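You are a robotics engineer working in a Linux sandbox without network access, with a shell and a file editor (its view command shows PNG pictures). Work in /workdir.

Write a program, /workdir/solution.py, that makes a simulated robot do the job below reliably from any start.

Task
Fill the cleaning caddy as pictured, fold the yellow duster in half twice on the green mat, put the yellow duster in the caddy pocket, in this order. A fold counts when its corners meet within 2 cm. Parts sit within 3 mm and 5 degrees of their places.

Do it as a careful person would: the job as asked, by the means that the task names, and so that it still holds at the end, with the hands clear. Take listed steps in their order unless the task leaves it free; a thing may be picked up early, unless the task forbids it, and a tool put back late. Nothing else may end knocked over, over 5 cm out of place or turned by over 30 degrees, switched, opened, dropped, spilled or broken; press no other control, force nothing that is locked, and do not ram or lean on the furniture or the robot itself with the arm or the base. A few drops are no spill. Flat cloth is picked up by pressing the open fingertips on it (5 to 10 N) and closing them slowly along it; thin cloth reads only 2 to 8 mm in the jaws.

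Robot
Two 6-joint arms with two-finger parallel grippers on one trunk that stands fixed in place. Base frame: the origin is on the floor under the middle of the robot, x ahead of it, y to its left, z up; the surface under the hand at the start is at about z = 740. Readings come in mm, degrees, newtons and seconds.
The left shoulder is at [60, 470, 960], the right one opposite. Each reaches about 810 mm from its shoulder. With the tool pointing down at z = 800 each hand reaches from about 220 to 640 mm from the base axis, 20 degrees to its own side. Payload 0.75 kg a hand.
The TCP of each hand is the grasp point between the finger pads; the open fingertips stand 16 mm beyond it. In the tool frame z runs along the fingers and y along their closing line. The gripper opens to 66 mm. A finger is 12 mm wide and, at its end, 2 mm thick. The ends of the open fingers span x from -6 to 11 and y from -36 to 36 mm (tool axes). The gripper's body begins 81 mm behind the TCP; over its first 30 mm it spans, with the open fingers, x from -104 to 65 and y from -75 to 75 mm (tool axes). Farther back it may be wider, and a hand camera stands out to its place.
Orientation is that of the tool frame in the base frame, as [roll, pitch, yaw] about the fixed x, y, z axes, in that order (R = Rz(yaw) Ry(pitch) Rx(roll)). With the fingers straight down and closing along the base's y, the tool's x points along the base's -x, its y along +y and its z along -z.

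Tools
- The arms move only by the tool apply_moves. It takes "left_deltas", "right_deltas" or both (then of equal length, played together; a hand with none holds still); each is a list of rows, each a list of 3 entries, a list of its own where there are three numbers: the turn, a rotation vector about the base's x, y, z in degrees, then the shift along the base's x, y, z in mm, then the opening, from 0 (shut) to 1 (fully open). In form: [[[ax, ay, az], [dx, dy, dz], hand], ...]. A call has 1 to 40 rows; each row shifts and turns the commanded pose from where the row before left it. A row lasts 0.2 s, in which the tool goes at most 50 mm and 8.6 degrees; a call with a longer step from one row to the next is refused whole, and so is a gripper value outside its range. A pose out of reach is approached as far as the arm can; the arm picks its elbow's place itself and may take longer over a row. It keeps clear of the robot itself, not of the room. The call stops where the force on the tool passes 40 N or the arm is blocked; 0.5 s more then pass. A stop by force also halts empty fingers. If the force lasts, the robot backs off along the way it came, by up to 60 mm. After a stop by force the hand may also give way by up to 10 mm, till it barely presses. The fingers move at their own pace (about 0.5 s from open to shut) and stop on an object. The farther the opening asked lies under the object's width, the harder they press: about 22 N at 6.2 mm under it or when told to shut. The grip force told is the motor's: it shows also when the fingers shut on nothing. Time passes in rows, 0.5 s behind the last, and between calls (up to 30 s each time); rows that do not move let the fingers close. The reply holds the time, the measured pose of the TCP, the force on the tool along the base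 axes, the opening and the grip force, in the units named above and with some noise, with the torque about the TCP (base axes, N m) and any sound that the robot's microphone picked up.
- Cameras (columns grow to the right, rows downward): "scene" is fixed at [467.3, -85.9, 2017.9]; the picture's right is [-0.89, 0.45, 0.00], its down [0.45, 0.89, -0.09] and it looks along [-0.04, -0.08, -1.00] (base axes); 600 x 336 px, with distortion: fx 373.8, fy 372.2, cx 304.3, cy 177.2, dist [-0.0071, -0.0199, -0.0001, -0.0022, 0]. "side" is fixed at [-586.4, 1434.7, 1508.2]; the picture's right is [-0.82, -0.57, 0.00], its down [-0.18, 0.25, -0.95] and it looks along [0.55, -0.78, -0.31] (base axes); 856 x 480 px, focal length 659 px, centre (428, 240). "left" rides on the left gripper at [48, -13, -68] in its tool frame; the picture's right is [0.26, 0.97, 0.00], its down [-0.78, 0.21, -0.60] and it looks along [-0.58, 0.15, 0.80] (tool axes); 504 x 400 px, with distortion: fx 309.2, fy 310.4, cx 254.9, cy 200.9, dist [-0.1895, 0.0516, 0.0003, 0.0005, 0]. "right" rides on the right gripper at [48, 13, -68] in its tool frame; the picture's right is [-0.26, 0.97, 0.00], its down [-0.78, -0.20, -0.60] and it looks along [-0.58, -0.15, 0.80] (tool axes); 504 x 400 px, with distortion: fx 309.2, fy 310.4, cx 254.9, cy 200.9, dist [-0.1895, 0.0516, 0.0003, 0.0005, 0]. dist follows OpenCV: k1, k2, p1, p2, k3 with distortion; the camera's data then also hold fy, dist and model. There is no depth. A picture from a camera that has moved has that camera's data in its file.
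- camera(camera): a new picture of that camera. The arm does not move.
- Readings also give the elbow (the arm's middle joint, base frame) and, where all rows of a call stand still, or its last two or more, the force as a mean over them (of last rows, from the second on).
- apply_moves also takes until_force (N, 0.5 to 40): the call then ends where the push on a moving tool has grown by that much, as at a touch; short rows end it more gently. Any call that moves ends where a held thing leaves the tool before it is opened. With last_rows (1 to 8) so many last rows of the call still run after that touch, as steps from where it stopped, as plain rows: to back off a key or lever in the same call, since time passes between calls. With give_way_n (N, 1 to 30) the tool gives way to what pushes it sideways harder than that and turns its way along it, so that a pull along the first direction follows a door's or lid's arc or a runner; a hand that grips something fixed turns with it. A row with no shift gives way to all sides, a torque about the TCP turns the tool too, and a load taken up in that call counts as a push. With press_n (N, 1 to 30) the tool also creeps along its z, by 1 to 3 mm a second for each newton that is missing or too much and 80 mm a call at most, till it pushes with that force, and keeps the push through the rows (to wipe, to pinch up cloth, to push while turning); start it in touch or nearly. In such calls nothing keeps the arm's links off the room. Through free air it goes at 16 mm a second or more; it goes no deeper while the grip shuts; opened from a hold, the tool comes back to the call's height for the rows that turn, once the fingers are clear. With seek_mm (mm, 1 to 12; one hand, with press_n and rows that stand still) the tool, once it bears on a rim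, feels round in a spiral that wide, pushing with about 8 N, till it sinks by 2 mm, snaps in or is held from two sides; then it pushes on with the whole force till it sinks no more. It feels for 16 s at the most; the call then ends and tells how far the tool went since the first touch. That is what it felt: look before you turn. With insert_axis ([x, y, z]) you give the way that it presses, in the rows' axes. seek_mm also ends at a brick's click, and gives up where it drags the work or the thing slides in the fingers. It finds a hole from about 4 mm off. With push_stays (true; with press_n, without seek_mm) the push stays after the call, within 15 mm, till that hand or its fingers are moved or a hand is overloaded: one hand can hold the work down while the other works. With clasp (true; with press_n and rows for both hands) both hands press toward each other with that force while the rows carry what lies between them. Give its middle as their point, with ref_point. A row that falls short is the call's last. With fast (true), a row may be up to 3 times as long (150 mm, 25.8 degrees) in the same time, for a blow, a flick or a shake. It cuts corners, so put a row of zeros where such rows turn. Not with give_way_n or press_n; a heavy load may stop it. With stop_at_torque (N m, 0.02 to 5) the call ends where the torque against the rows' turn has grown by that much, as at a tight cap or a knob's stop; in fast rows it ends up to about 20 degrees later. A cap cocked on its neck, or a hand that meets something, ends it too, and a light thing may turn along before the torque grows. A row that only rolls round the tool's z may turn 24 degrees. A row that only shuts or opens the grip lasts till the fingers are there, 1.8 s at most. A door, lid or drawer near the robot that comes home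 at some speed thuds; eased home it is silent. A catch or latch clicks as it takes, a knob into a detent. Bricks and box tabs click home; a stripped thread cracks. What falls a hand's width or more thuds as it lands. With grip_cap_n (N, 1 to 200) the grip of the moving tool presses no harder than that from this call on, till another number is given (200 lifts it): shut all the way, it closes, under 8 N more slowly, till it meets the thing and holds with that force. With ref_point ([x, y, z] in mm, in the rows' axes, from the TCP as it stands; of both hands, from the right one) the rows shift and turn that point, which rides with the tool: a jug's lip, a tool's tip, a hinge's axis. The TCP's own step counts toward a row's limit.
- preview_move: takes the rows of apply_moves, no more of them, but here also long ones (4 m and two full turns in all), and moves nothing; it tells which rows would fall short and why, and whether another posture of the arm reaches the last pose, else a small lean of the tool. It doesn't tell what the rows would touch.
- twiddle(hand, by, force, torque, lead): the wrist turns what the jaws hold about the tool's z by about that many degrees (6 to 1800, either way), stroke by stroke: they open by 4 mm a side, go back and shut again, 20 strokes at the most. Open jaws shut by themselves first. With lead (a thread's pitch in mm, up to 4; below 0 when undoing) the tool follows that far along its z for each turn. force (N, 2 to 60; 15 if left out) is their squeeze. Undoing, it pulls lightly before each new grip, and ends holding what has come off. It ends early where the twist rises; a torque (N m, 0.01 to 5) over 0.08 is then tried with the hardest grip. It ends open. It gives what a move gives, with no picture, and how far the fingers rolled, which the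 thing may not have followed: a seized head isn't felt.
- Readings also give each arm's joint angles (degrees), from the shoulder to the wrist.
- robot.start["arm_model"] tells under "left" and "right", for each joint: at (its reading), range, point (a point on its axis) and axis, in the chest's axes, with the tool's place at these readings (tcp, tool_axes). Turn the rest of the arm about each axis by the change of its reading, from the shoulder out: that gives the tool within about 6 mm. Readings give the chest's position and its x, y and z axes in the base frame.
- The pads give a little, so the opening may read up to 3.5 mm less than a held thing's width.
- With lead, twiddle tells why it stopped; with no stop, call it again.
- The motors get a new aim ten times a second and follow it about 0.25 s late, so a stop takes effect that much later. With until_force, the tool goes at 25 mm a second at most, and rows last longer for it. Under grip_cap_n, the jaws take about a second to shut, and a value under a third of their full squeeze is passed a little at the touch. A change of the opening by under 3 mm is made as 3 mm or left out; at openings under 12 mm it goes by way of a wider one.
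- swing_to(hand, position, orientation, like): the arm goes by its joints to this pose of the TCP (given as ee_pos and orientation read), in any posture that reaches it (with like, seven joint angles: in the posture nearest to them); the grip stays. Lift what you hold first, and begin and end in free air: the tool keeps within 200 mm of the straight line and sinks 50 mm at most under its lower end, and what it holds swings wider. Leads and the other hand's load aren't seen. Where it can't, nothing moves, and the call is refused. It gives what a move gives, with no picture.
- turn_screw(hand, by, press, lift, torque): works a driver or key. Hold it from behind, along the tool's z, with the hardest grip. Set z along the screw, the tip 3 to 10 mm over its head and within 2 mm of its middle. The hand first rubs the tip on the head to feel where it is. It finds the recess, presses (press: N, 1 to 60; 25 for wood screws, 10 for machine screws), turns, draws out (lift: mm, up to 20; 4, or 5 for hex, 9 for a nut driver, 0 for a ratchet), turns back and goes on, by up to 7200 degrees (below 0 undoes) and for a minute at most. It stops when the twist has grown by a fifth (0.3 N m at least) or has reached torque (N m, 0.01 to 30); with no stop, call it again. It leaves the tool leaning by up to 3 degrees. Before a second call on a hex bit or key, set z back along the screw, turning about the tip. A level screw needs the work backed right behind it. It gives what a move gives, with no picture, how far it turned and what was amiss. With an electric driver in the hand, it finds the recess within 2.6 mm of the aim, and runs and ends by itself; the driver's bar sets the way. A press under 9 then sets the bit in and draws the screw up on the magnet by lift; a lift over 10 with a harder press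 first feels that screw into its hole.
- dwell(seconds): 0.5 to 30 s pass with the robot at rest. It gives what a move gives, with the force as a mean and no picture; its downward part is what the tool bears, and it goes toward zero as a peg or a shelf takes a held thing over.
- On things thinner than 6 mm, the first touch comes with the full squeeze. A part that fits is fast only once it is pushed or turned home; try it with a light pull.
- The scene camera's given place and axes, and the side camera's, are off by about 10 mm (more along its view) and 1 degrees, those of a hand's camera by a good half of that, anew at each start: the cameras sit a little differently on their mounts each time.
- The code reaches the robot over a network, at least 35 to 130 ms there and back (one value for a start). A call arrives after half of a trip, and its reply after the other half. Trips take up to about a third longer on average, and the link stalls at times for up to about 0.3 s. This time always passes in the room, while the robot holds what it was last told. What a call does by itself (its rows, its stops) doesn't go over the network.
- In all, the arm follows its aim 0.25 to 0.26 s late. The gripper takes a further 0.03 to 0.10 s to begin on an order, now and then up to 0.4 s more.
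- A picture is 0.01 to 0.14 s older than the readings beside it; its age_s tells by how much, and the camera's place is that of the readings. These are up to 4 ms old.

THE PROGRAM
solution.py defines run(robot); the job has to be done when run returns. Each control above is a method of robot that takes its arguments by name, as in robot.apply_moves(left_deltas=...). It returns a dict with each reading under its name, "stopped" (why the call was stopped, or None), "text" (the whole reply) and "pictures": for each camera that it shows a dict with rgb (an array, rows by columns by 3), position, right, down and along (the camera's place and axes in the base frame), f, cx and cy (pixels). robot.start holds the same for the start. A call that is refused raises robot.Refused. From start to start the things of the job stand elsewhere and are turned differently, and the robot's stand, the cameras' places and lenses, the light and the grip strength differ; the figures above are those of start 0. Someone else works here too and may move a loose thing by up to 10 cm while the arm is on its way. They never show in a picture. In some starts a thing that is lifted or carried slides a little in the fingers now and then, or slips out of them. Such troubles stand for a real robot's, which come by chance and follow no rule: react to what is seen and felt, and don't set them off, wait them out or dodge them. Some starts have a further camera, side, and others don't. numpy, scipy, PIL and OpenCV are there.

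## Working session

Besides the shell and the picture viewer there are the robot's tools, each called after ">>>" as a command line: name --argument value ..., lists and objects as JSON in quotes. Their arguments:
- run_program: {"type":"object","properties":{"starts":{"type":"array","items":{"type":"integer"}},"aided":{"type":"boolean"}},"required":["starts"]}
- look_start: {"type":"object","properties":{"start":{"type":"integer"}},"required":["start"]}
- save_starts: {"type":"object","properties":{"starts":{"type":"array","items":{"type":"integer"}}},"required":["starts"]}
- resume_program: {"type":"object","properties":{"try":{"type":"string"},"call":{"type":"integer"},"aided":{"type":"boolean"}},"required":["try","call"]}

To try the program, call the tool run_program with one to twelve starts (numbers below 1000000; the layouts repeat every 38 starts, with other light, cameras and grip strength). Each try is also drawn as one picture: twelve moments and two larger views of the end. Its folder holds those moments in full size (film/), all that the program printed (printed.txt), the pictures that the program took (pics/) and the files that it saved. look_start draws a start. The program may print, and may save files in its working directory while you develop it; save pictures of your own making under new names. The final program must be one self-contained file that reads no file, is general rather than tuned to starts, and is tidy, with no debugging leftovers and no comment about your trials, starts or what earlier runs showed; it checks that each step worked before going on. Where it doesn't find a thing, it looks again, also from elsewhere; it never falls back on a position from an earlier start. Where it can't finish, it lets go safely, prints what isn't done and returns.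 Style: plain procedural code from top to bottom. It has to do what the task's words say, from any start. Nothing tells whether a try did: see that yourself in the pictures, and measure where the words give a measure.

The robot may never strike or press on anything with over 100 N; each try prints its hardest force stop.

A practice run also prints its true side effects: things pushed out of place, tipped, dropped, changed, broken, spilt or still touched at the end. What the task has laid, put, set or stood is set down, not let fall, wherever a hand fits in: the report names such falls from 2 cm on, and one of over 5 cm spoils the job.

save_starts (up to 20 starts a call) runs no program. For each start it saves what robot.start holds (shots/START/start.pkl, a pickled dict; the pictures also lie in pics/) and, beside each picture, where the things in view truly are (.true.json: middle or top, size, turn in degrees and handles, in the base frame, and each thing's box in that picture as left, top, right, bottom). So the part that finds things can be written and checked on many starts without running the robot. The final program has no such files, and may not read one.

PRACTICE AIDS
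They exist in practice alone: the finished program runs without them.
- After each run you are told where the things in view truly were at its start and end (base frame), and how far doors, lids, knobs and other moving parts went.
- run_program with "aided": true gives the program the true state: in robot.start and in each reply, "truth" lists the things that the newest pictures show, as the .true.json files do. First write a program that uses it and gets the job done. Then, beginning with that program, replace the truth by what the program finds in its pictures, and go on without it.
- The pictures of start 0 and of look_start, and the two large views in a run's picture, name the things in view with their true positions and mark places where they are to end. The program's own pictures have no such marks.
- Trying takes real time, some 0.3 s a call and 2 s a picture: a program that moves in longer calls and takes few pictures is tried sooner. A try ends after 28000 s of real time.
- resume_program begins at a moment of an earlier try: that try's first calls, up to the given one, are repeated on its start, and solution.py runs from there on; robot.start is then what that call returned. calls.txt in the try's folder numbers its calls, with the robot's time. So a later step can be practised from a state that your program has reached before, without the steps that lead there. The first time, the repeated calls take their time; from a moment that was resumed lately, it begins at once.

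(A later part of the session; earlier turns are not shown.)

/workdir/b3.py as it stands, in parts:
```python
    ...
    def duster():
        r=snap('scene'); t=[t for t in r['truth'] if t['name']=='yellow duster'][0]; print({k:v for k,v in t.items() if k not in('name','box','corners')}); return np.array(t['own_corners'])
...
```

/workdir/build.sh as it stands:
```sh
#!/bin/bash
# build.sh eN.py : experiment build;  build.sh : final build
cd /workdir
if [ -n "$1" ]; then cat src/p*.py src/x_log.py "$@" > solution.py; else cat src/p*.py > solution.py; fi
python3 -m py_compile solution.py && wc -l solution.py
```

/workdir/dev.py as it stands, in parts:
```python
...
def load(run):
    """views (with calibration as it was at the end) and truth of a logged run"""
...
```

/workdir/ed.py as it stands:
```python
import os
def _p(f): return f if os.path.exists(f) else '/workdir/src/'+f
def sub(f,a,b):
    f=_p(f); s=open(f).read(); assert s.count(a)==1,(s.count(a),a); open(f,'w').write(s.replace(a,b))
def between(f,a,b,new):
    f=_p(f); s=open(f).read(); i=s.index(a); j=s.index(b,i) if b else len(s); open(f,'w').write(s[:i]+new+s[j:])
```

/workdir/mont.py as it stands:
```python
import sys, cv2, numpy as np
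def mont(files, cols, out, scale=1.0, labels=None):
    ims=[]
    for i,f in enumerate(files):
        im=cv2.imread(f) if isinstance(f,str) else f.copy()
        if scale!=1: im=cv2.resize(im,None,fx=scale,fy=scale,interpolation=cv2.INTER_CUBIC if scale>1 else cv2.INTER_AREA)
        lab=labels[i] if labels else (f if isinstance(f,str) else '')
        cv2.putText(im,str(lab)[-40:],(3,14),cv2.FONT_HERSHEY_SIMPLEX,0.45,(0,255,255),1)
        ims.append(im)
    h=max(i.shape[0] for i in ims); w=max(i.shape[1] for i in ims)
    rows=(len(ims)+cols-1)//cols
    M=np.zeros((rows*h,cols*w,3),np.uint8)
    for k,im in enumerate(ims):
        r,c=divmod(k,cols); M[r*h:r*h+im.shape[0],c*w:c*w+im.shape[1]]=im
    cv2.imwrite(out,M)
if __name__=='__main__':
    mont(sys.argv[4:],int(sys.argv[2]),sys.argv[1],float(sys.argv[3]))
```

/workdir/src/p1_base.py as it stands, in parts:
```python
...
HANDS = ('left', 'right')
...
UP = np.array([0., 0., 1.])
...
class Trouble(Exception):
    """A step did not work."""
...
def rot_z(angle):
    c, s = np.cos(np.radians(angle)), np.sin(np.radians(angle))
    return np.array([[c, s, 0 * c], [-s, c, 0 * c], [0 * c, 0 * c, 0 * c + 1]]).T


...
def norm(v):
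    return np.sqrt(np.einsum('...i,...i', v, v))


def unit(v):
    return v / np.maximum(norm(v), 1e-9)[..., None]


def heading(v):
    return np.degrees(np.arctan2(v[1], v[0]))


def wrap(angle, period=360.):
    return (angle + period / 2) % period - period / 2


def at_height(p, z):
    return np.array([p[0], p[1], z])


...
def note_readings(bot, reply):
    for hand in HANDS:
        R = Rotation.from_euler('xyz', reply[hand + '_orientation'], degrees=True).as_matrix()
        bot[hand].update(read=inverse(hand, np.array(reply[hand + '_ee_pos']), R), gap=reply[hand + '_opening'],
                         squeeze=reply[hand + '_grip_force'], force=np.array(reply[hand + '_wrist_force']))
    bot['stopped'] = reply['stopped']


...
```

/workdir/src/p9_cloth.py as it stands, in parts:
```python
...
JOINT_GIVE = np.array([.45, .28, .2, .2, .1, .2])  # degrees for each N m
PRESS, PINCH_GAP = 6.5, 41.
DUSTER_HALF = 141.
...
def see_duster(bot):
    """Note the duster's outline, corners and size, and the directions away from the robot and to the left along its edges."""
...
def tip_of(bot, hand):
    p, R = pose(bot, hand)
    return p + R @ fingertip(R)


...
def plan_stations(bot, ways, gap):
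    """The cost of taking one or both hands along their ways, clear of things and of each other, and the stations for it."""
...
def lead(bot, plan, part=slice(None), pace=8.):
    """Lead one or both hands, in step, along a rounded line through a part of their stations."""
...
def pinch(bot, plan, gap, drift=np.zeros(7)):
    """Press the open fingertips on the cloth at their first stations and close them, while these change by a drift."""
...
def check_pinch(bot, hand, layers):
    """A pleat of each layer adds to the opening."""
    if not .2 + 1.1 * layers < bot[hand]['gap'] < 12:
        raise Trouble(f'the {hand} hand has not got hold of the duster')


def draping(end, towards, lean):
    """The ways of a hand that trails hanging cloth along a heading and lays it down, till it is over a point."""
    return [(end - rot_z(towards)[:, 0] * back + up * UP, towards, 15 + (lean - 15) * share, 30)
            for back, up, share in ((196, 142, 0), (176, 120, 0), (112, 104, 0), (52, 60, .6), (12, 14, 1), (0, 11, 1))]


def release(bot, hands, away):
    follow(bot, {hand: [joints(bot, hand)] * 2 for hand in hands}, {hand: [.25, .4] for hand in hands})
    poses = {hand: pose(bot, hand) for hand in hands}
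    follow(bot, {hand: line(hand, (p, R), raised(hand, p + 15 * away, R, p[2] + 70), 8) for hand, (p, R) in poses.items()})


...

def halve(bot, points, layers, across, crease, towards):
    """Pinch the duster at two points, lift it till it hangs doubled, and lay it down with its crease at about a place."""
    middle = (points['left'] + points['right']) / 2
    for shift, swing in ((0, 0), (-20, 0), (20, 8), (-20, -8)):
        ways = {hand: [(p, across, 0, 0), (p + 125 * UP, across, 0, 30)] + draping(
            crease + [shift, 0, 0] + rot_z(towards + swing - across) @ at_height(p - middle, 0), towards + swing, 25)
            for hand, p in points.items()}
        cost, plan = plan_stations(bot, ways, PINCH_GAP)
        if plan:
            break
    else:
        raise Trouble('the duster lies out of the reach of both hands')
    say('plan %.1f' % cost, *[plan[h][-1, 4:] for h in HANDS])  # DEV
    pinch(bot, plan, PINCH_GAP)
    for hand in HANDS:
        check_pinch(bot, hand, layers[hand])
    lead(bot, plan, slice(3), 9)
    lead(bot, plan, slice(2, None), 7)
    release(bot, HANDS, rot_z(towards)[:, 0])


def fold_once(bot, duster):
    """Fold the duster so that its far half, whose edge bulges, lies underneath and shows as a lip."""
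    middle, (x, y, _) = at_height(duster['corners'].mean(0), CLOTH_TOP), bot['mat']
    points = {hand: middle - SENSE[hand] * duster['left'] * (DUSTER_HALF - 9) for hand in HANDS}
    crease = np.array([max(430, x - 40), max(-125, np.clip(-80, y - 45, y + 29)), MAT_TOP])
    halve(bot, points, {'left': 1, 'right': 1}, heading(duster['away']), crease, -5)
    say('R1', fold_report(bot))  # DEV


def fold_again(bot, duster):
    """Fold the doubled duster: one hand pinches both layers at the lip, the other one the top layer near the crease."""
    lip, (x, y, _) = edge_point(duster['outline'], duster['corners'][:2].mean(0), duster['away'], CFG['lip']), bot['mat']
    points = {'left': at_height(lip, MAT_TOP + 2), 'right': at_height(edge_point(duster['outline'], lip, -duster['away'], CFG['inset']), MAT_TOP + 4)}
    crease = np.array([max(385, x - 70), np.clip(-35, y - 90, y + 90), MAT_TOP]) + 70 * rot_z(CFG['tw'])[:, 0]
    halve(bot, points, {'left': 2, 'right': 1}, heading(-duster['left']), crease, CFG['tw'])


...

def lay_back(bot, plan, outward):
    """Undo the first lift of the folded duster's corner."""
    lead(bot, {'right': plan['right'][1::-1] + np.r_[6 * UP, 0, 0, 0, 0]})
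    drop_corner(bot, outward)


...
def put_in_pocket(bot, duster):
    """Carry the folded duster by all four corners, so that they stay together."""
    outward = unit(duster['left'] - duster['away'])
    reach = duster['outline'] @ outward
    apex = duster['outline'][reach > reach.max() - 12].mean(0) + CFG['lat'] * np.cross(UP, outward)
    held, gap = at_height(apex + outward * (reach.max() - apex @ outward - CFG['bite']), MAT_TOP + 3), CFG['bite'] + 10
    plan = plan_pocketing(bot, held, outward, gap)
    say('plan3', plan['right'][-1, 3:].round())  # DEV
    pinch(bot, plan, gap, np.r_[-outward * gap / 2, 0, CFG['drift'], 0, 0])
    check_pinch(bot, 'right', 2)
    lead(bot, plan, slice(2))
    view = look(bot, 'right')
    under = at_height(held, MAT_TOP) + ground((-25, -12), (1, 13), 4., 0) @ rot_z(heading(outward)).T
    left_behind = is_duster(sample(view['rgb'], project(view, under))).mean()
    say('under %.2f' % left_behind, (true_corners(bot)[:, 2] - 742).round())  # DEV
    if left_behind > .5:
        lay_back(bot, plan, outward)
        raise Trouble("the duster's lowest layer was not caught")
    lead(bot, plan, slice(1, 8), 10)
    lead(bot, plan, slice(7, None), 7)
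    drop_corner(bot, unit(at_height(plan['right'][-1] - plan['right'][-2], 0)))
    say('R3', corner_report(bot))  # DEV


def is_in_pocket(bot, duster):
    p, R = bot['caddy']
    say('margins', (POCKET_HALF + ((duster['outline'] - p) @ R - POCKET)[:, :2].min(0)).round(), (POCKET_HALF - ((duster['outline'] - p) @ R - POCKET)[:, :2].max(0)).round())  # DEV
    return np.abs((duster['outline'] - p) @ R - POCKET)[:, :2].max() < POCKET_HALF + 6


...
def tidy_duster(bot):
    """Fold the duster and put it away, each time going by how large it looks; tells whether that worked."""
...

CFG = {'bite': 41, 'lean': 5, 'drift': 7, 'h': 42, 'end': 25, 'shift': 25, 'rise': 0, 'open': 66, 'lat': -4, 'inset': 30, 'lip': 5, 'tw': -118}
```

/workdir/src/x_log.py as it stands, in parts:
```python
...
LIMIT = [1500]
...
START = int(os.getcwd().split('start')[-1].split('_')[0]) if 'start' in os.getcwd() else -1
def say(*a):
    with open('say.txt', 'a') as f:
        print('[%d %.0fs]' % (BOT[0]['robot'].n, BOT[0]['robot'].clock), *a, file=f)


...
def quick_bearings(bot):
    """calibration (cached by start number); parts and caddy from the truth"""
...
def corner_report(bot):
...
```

```bash
cd /workdir && for d in $(ls -d runs/044_* | sort -t t -k3 -n); do echo "${d#*start}: $(grep -h "under\|plan\|anchor" $d/say.txt | cut -d' ' -f3- | tr -s ' ' | tr '\n' ';')"; done; tail -8 runs/044_start8/say.txt; cat t_fs.py
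```

```text
0: plan 8.0 [ 5. 21. 180.] [ 25. 0. 180.];plan 10.0 [ -5. -27. 180.] [ 15. 0. 180.];plan3 [133. 25. 0. 0.];under 0.94 [86. 1. 73. 75.];
1: plan 5.3 [0. 9. 0.] [ 25. 0. 180.];plan 9.4 [ 5. -27. 180.] [ 20. 0. 180.];plan3 [136. 25. 0. 0.];under 1.00 [99. 10. 79. 90.]; anchor right [-0.2 1.6 -4.7 0.3 2.1 -0.4];
2: plan 4.6 [-5. 6. 0.] [ 25. 0. 180.];plan 9.2 [ 5. -24. 180.] [ 25. 0. 180.];plan3 [142. 20. 12. 0.];under 0.00 [101. 79. 76. 75.];
4: plan 4.0 [15. 6. 0.] [ 25. 0. 180.];plan 9.2 [ 10. -24. 180.] [ 20. 0. 180.];plan3 [145. 25. 3. 0.];under 0.00 [83. 77. 74. 76.];
7: plan 4.0 [10. 6. 0.] [ 25. 0. 180.];plan 8.9 [ 10. -24. 180.] [ 20. 0. 180.];plan3 [141. 25. 3. 0.];under 0.98 [80. 1. 77. 82.]; anchor right [ 0.7 4.9 -11.6 0. 5.8 -0.4];
8: plan 3.9 [10. 6. 0.] [ 25. 0. 180.];plan 9.4 [ 10. -24. 180.] [ 20. 0. 180.]; anchor left [-0.1 -0.5 -0.2 0.5 -0. 0. ]; anchor right [-0. -0.6 -0.1 -0.1 -0.1 0.1];plan3 [132. 25. 0. 0.];under 1.00 [77. 1. 1. 62.]; anchor right [ 1.2 10. -14.9 0.4 7.2 0.3];
9: plan 4.1 [0. 6. 0.] [ 25. 0. 180.];plan 9.2 [ 10. -27. 180.] [ 20. 0. 180.]; anchor left [-0.1 -0.7 0.1 0.3 -0.1 0. ]; anchor right [-0.2 -0.7 -0.1 0.2 -0.2 -0.2];plan3 [145. 25. 0. 0.];under 1.00 [95. 10. 74. 78.]; anchor right [ 0.7 4.9 -11.6 0.4 5.9 0.3];
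16: plan 6.6 [-5. 21. 0.] [ 25. 0. 180.];plan 9.4 [ 10. -36. 180.] [ 25. 0. 180.];plan3 [ 48. -10. 30. 0.];under 0.00 [101. 74. 76. 76.]; anchor right [ 1. 5. -11.3 0.3 5.9 -0.7];
19: plan 5.4 [ 0. 12. 0.] [ 25. 0. 180.];plan 9.3 [ 10. -27. 180.] [ 20. 0. 180.];plan3 [53. 25. 0. 0.];under 0.00 [79. 73. 73. 76.];
20: plan 4.2 [0. 6. 0.] [ 25. 0. 180.];plan 9.0 [ 10. -24. 180.] [ 20. 0. 180.];plan3 [140. 25. 0. 0.];under 1.00 [87. 1. 79. 86.]; anchor right [ 0.6 8.2 -18.2 0.1 9.1 -0.8];
22: plan 3.9 [10. 6. 0.] [ 25. 0. 180.];plan 9.1 [ 10. -27. 180.] [ 20. 0. 180.];plan3 [148. 25. 3. 0.];under 0.00 [85. 80. 74. 77.];
39: plan 5.2 [0. 9. 0.] [ 25. 0. 180.];plan 9.5 [ 5. -27. 180.] [ 20. 0. 180.];plan3 [136. 25. 0. 0.];under 0.00 [94. 77. 84. 82.];
[37 150s] stray 0
[38 155s] gaps 3.1
[40 158s] under 1.00 [77.  1.  1. 62.]
[42 163s]    anchor right [  1.2  10.  -14.9   0.4   7.2   0.3]
[43 164s] TROUBLE stopped in row 2 (right hand): the force on the tool passed its limit at 40 N (the readings are from after the stop); the commanded pose is now the measured one
[45 171s] seen [129 127 133 120] 0.235
[45 171s] margins [-288.   -9.] [318.  24.]
[45 171s] R [-10 -12  -5] [ -4   2 -13] z760 max 22
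from dev import *
run=sys.argv[1]; L=pickle.load(open(f'runs/{run}/log.pkl','rb')); bot=pickle.load(open(f'runs/{run}/bot.pkl','rb'))
for e in L:
    if int(sys.argv[2])<=e['n']<=int(sys.argv[3]) and e['call']!='camera':
        b={h:dict(errors=bot[h]['errors']) for h in HANDS}; note_readings(b,e['reply'])
        print(e['n'],e['call'],e['reply']['stopped'],[len(v) for v in e['kw'].values() if isinstance(v,list)][:1])
        for h in HANDS: print('   ',h,b[h]['read'],'aim-read',e['bot'][h]['aim']-b[h]['read'],tip_of(b,h),b[h]['force'])
```

```bash
cd /workdir && cat > t_fe.py <<'E'
from dev import *
rows=[]
for run in sorted(glob.glob('runs/035_*')+glob.glob('runs/044_*')+glob.glob('runs/042_*')):
    L=pickle.load(open(f'{run}/log.pkl','rb'))
    for e in L:
        if e['call']=='apply_moves':
            for h in HANDS:
                if h+'_deltas' in e['kw']:
                    b={k:{} for k in HANDS}; note_readings(b,e['reply'])
                    rows.append((b[h]['read'][2],norm(b[h]['force']),e['bot'][h]['aim'][2],e['reply']['stopped'] is not None))
                    if e['reply']['stopped'] and 'left the tool' not in e['reply']['stopped']: print(run,e['n'],h,e['tag'],b[h]['read'],e['reply']['stopped'][:60])
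r=np.array(rows)
for lo in range(15,70,5):
    m=(r[:,0]>=lo)&(r[:,0]<lo+5)
    if m.any(): print(lo,m.sum(),np.percentile(r[m,1],[50,90,100]))
E
python3 t_fe.py; python3 t_fs.py 044_start8 40 43;  python3 t_fs.py 044_start7 38 42
```

```text
runs/035_start19 506 left yellow duster 1 [ 48.94  64.75  38.62   7.79  68.23 -41.74] stopped in row 9 (left hand): the force on the tool passed i
runs/035_start19 506 right yellow duster 1 [ 26.98  30.7   98.37   0.87  50.72 -64.87] stopped in row 9 (left hand): the force on the tool passed i
runs/035_start19 520 left yellow duster 1 [ 47.88  64.5   39.75   9.66  67.97 -43.31] stopped in row 7 (left hand): the force on the tool passed i
runs/035_start19 520 right yellow duster 1 [ 27.05  32.46  98.86   0.59  48.45 -62.94] stopped in row 7 (left hand): the force on the tool passed i
runs/035_start19 533 left yellow duster 1 [ 48.72  62.    43.02   8.3   67.38 -43.73] stopped in row 11 (left hand): the force on the tool passed 
runs/035_start19 533 right yellow duster 1 [ 27.63  29.29  98.74   0.72  51.33 -62.02] stopped in row 11 (left hand): the force on the tool passed 
runs/044_start8 42 right yellow duster 3 [60.56 67.37 26.33 -6.65 86.41 38.26] stopped in row 2 (right hand): the force on the tool passed 
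15 6 [3.87 5.71 6.88]
20 9 [ 5.03  7.17 11.2 ]
25 30 [11.38 17.6  19.78]
30 70 [13.3  15.68 22.02]
35 179 [10.71 15.38 19.32]
40 173 [ 7.22 13.61 17.99]
45 251 [ 6.38 13.11 18.28]
50 516 [ 5.49 12.32 16.68]
55 548 [ 6.18 12.95 16.02]
60 651 [ 5.41 11.02 17.81]
65 424 [ 6.44 11.26 14.15]
41 apply_moves None [12]
    left [-34.94 -19.27 118.02  -2.7   80.17  -1.68] aim-read [-0.01 -0.51 -0.46  0.09  0.19  0.02] [ 266.    617.83 1003.69] [ 1.1  1.  -0.7]
    right [59.86 68.01 31.89 -6.54 83.33 38.19] aim-read [ 0.07  0.1  -1.1  -0.23  0.34 -0.01] [368.93   4.39 754.35] [ -8.  -14.7   2.7]
42 apply_moves stopped in row 2 (right hand): the force on the tool passed its limit at 40 N (the readings are from after the stop); the commanded pose is now the measured one [3]
    left [-34.94 -19.27 118.02  -2.7   80.17  -1.68] aim-read [-0.01 -0.51 -0.46  0.09  0.19  0.02] [ 266.    617.83 1003.69] [-0.2  0.3  0.9]
    right [60.56 67.37 26.33 -6.65 86.41 38.26] aim-read [  1.23  10.   -14.9    0.36   7.21   0.27] [369.56  20.26 788.77] [1.6 2.1 1.1]
43 swing_to None [3]
    left [-34.93 -19.26 118.    -2.7   80.17  -1.67] aim-read [-0.03 -0.52 -0.45  0.09  0.19  0.01] [ 266.1   617.83 1003.69] [-0.7 -0.8 -1.4]
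    right [60.58 66.52 24.95 -6.63 87.37 38.31] aim-read [-0.02 -0.53  0.93 -0.02 -0.95 -0.05] [371.    24.02 804.44] [ -9.7 -17.3   3.1]
38 apply_moves None [3]
    left [-37.92 -19.28 118.4    3.77  82.45  -2.82] aim-read [ 0.36 -0.36 -0.43 -0.05 -0.03  0.19] [ 264.74  618.28 1004.54] [ 0.9  1.2 -0.4]
    right [ 61.82  70.18  28.54 -10.27  86.47  39.56] aim-read [  0.72   4.87 -11.6    0.05   5.8   -0.43] [368.4   16.09 749.56] [ -6.4 -13.3   1.6]
39 swing_to None [3]
    left [-37.92 -19.28 118.4    3.77  82.45  -2.82] aim-read [ 0.36 -0.36 -0.43 -0.05 -0.03  0.19] [ 264.74  618.28 1004.54] [0.9 1.2 0.5]
    right [ 61.82  70.33  28.06 -10.26  86.81  39.6 ] aim-read [-0.   -1.53  0.03 -0.01 -0.33 -0.04] [368.5   16.39 750.46] [-1.2 -3.  -0.7]
40 apply_moves None [9]
    left [-37.92 -19.31 118.41   3.77  82.48  -2.82] aim-read [ 0.35 -0.33 -0.44 -0.05 -0.05  0.19] [ 264.63  618.18 1004.64] [ 1.3  1.3 -0.8]
    right [ 62.45  64.4   25.75 -10.23  94.55  38.92] aim-read [ 0.13 -1.63 -1.47 -0.23  0.65 -0.28] [362.03  18.23 824.26] [ 9.  14.9 -2. ]
41 apply_moves None [31]
    left [-37.58 -18.86 118.08   3.58  82.22  -2.57] aim-read [ 0.3   0.07 -0.81 -0.06 -0.22  0.24] [ 267.31  619.15 1004.25] [-2.4 -0.7 -0.1]
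    right [-35.56 -18.38 116.57   0.4   80.64  -4.63] aim-read [-0.02 -1.07  0.06  0.1  -0.07  0.19] [ 268.68 -619.8  1003.91] [ 4.2 -2.7  1.5]
```

```bash
cd /workdir && python3 t_fs.py 035_start19 502 508; grep -n "" runs/035_start19/say.txt | tail -32 | cut -c1-200
```

```text
502 apply_moves None [1]
    left [ 48.08  67.13  34.65  10.27  69.96 -42.38] aim-read [ 0.1  -1.74  1.47  0.11 -1.32  0.16] [452.69 -14.34 747.51] [-9.7 10.6  1.7]
    right [ 26.4   34.6   98.82   0.67  46.68 -64.96] aim-read [ 0.05  0.17 -1.56 -0.13  0.08  0.23] [ 453.29 -276.46  749.74] [-3.6 -2.3  2.2]
503 apply_moves None [1]
    left [ 48.1   67.33  34.3   10.25  69.96 -42.34] aim-read [ 0.08 -1.93  1.82  0.12 -1.32  0.12] [453.21 -15.04 747.31] [-10.9  12.2   2.6]
    right [ 26.36  34.98  98.22   0.68  46.68 -65.  ] aim-read [-0.09  0.27 -1.72 -0.14  0.39  0.27] [ 456.13 -275.38  749.13] [-5.6 -2.5  1.6]
505 apply_moves None [17]
    left [ 48.14  67.62  34.24  10.57  70.28 -42.82] aim-read [-0.   -1.64  2.11 -0.26 -1.39  0.3 ] [450.73 -14.71 744.46] [ 6.3 -5.9  8.2]
    right [ 26.35  35.56  98.76   0.8   45.96 -65.21] aim-read [-0.04 -0.15 -1.14 -0.18  0.35  0.32] [ 452.91 -276.66  742.62] [0.8 0.6 3.9]
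506 apply_moves stopped in row 9 (left hand): the force on the tool passed its limit at 40 N (the readings are from after the stop); the commanded pose is now the measured one [40]
    left [ 48.94  64.75  38.62   7.79  68.23 -41.74] aim-read [  2.75 -39.62  45.93  13.72   7.07 -16.21] [449.36 -11.59 750.98] [-5.   6.2 -3.4]
    right [ 26.98  30.7   98.37   0.87  50.72 -64.87] aim-read [ 26.38 -25.7   17.07  15.31  13.77  35.98] [ 452.14 -271.51  781.43] [0.7 0.7 2.3]
507 swing_to None [3]
    left [ 48.91  64.93  38.21   7.86  68.53 -41.77] aim-read [ 0.03 -1.56 -0.04 -0.07 -0.29  0.02] [449.54 -11.79 751.26] [-8.7  9.4 -4.3]
    right [ 26.98  30.72  98.37   0.87  50.69 -64.87] aim-read [ 26.38 -25.72  17.06  15.31  13.8   35.98] [ 452.14 -271.51  781.23] [0.5 0.8 2.2]
508 swing_to None [3]
    left [ 48.93  64.79  38.83   7.87  67.78 -41.82] aim-read [ 0.01 -1.42 -0.66 -0.08  0.47  0.07] [449.68 -11.97 749.66] [ 10.5 -13.   -0.2]
    right [ 26.99  30.75  98.32   0.92  51.03 -64.89] aim-read [-0.01 -1.07 -0.4  -0.05 -0.33  0.02] [ 451.15 -271.7   781.23] [-2.8 -1.4 -0.8]
245:[505 1101s] gaps 2.0 2.2
246:[508 1105s] TROUBLE stopped in row 9 (left hand): the force on the tool passed its limit at 40 N (the readings are from after the stop); the commanded pose is now the measured one
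247:[512 1118s] seen [247 275 215 273] 0.815
248:[512 1118s] R pairs 256 222
249:[512 1118s] plan 5.4 [-5. 12.  0.] [ 25.   0. 180.]
250:[518 1135s] stray 0
251:[519 1145s] gaps 2.8 5.0
252:[522 1149s] TROUBLE stopped in row 7 (left hand): the force on the tool passed its limit at 40 N (the readings are from after the stop); the commanded pose is now the measured one
253:[526 1161s] seen [229 273 191 274] 0.742
254:[526 1161s] R pairs 236 196
255:[526 1161s] plan 5.4 [-5. 12.  0.] [ 25.   0. 180.]
256:[531 1178s] stray 0
257:[532 1187s] gaps 6.2 4.6
258:[535 1192s] TROUBLE stopped in row 11 (left hand): the force on the tool passed its limit at 40 N (the readings are from after the stop); the commanded pose is now the measured one
259:[539 1205s] seen [212 272 137 272] 0.624
260:[539 1205s] R pairs 221 141
261:[539 1205s] TROUBLE the duster lies out of the reach of both hands
262:[541 1207s] seen [211 273 136 272] 0.624
263:[541 1207s] R pairs 221 141
264:[541 1207s] TROUBLE the duster lies out of the reach of both hands
265:[543 1208s] seen [211 273 137 271] 0.624
266:[543 1208s] R pairs 221 141
267:[543 1208s] TROUBLE the duster lies out of the reach of both hands
268:[545 1210s] seen [211 273 137 272] 0.624
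269:[545 1210s] R pairs 221 141
270:[545 1210s] TROUBLE the duster lies out of the reach of both hands
271:[547 1212s] seen [211 273 137 272] 0.624
272:[547 1212s] R pairs 221 141
273:[547 1212s] TROUBLE the duster lies out of the reach of both hands
274:[549 1213s] seen [212 274 137 271] 0.624
275:[549 1213s] R pairs 221 141
276:[549 1213s] TROUBLE the duster lies out of the reach of both hands
```

```bash
cd /workdir && cat > t_ds.py <<'E'
from dev import *
for run in sorted(glob.glob(f'runs/{sys.argv[1]}_*')):
    L=pickle.load(open(f'{run}/log.pkl','rb')); bot=pickle.load(open(f'{run}/bot.pkl','rb')); out=[]
    for e in L:
        if e['call']=='apply_moves' and e['tag'].startswith('yellow duster') and e['tag'][-1] in '12':
            b={h:dict(errors=bot[h]['errors']) for h in HANDS}; note_readings(b,e['reply'])
            if all(b[h]['gap']<10 for h in HANDS):
                d=tip_of(b,'left')-tip_of(b,'right'); u=unit(d)
                out.append('%s d%.0f dz%.0f F%.0f,%.0f g%.1f,%.1f e%.0f'%(e['tag'][-1],norm(d),d[2],b['left']['force']@u,b['right']['force']@u,b['left']['gap'],b['right']['gap'],b['left']['read'][2]))
    print(run[14:],' | '.join(out))
E
python3 t_ds.py 044
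```

```text
0 1 d263 dz2 F0,1 g2.3,2.3 e43 | 1 d262 dz-1 F-6,3 g2.3,2.3 e90 | 1 d262 dz4 F6,-3 g2.3,2.3 e54 | 2 d101 dz0 F-1,2 g4.2,2.3 e37 | 2 d105 dz-1 F-8,1 g2.3,1.9 e78 | 2 d104 dz-3 F8,-2 g2.3,1.9 e48
1 1 d262 dz3 F11,2 g2.5,3.1 e36 | 1 d262 dz0 F-8,5 g2.5,2.8 e81 | 1 d262 dz0 F-7,4 g2.5,2.8 e81 | 1 d263 dz0 F8,-3 g2.5,2.8 e52 | 2 d104 dz1 F-4,2 g3.9,3.9 e42 | 2 d105 dz1 F-8,3 g3.9,2.0 e90 | 2 d105 dz0 F-10,-2 g3.9,2.0 e59
16 1 d262 dz2 F-7,3 g5.3,2.2 e37 | 1 d264 dz-0 F-6,6 g2.2,2.2 e88 | 1 d264 dz-0 F-7,6 g2.2,2.2 e88 | 1 d262 dz-0 F-8,-4 g2.2,2.2 e58 | 2 d110 dz2 F3,3 g2.5,2.0 e47 | 2 d110 dz2 F-8,4 g2.5,2.0 e93 | 2 d110 dz0 F-9,-3 g2.5,2.0 e61
19 1 d262 dz2 F-11,-2 g2.2,2.2 e36 | 1 d263 dz-0 F-8,5 g2.2,2.2 e86 | 1 d263 dz0 F-9,-3 g2.2,2.2 e56 | 2 d104 dz1 F-3,2 g3.5,1.8 e45 | 2 d106 dz2 F-9,3 g3.4,1.8 e91 | 2 d106 dz-0 F9,-3 g3.4,1.8 e55
2 1 d263 dz2 F6,3 g2.2,2.2 e58 | 1 d263 dz-1 F-8,6 g2.2,2.2 e82 | 1 d263 dz-1 F-8,5 g2.2,2.2 e82 | 1 d263 dz1 F7,-4 g2.2,2.2 e55 | 2 d111 dz1 F-3,2 g2.6,2.0 e54 | 2 d111 dz-3 F-8,4 g2.4,2.0 e85 | 2 d110 dz-1 F-8,-3 g2.4,2.0 e57
20 1 d263 dz2 F-6,1 g2.3,2.3 e50 | 1 d263 dz1 F-6,5 g2.3,2.3 e87 | 1 d263 dz1 F-8,-3 g2.2,2.3 e58 | 2 d108 dz2 F-0,3 g3.8,2.2 e58 | 2 d109 dz3 F-7,3 g3.6,2.0 e91 | 2 d110 dz1 F-7,-2 g3.6,2.0 e56
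22 1 d263 dz3 F3,1 g4.6,3.4 e88 | 1 d262 dz-1 F-6,7 g2.1,2.2 e98 | 1 d263 dz0 F-9,-7 g2.1,2.2 e59 | 2 d107 dz3 F2,-0 g3.4,1.9 e75 | 2 d109 dz1 F-8,-0 g3.2,1.9 e94 | 2 d107 dz-1 F-6,-2 g3.2,1.9 e60
39 1 d264 dz5 F1,-2 g2.2,2.2 e36 | 1 d263 dz-0 F-7,5 g2.2,2.2 e81 | 1 d263 dz-0 F-8,5 g2.2,2.2 e81 | 1 d263 dz1 F8,-2 g2.2,2.2 e51 | 2 d103 dz2 F-1,4 g3.3,1.9 e42 | 2 d104 dz-1 F-8,4 g3.3,1.9 e89 | 2 d103 dz-2 F-9,-3 g3.3,1.9 e59
4 1 d264 dz2 F1,-2 g2.2,2.2 e81 | 1 d264 dz1 F-7,6 g2.2,2.2 e100 | 1 d264 dz-1 F-6,7 g2.2,2.2 e100 | 1 d264 dz-1 F6,-6 g2.2,2.2 e55 | 2 d105 dz2 F-1,-0 g3.4,1.9 e78 | 2 d106 dz5 F-8,4 g2.9,1.9 e91 | 2 d106 dz-0 F-9,-2 g2.9,1.9 e56
7 1 d263 dz2 F-1,3 g2.2,5.1 e74 | 1 d262 dz0 F-6,7 g2.2,2.2 e99 | 1 d263 dz-0 F-6,7 g2.2,2.2 e99 | 1 d264 dz2 F-7,-6 g2.2,2.2 e61 | 2 d111 dz3 F2,-6 g3.3,3.5 e77 | 2 d110 dz5 F-7,0 g3.3,1.8 e92 | 2 d111 dz1 F-10,-1 g3.3,1.8 e58
8 1 d260 dz-0 F-2,0 g2.1,2.1 e72 | 1 d263 dz0 F-7,4 g2.1,2.1 e98 | 1 d263 dz0 F-6,4 g2.1,2.1 e98 | 1 d263 dz-1 F-8,-5 g2.1,2.1 e60 | 2 d106 dz-0 F-2,-5 g3.4,2.1 e74 | 2 d106 dz5 F-7,4 g3.4,1.8 e92 | 2 d105 dz-2 F-9,-2 g3.4,1.8 e56
9 1 d262 dz1 F-1,0 g3.8,3.8 e65 | 1 d262 dz-0 F-5,5 g2.6,2.2 e88 | 1 d262 dz1 F-9,-3 g2.2,2.2 e59 | 2 d103 dz-0 F-3,-3 g3.8,2.6 e60 | 2 d103 dz1 F-7,3 g3.5,2.6 e93 | 2 d104 dz-1 F-8,-2 g3.5,2.6 e60
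```

```bash
cd /workdir && python3 - <<'E'
from ed import *
f='p9_cloth.py'
between(f,"def halve(","def fold_once(",'''def halve(bot, points, layers, across, crease, towards, lean):
    """Pinch the duster at two points, lift it till it hangs doubled, and lay it down with its crease at about a place."""
    middle = (points['left'] + points['right']) / 2
    reins = {hand: at_height(p - middle, 0) - SLACK / 2 * unit(p - middle) for hand, p in points.items()}
    for shift, swing in ((0, 0), (-20, 0), (20, 8), (-20, -8)):
        ways = {hand: [(p, across, 0, 0), (middle + reins[hand] + 125 * UP, across, 0, 30)] + draping(
            crease + [shift, 0, 0] + rot_z(towards + swing - across) @ reins[hand], towards + swing, lean)
            for hand, p in points.items()}
        cost, plan = plan_stations(bot, ways, PINCH_GAP)
        if plan:
            break
    else:
        raise Trouble('the duster lies out of the reach of both hands')
    say('plan %.1f' % cost, *[plan[h][-1, 4:] for h in HANDS])  # DEV
    pinch(bot, plan, PINCH_GAP)
    for hand in HANDS:
        check_pinch(bot, hand, layers[hand])
    lead(bot, plan, slice(3), 9)
    lead(bot, plan, slice(2, None), 7)
    release(bot, HANDS, rot_z(towards)[:, 0])


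''')
sub(f,"PRESS, PINCH_GAP = 6.5, 41.","PRESS, PINCH_GAP, SLACK = 6.5, 41., 4.")
sub(f,"crease, -5)","crease, -5, 25)")
sub(f,"crease, CFG['tw'])","crease, CFG['tw'], CFG['lean2'])")
sub(f,"np.clip(-35, y - 90, y + 90)","np.clip(-70, y - 90, y + 90)")
sub(f,"""    outward = unit(duster['left'] - duster['away'])
""","""    outward = rot_z(90 + wrap(heading(duster['left']) - 45, 90))[:, 0]
""")
sub(f,"'tw': -118}","'tw': -138, 'lean2': 25}")
sub(f,"""        lay_back(bot, plan, outward)
""","""        lay_back(bot, plan, outward)
        CFG['bite'] = min(CFG['bite'] + 4, 56)
""")
E
cat > e24.py <<'E'
STARTS = [0, 1, 7, 19, 22, 16, 9, 8, 20, 39, 4, 2]
VARIANTS = [dict(bite=48, lat=8), dict(bite=48, lat=2), dict(bite=54, lat=6)]


def experiment(bot):
    k = STARTS.index(START)
    LIMIT[0] = 400
    CFG.update(VARIANTS[k % 3], tries=5, lean2=(25, 42)[k % 2])
    say('cfg', *VARIANTS[k % 3].values(), CFG['lean2'])
    quick_bearings(bot)
    tidy_duster(bot)
    is_in_pocket(bot, see_duster(bot))
    say('R', corner_report(bot))
E
./build.sh e24.py
```

```text
2126 solution.py
```

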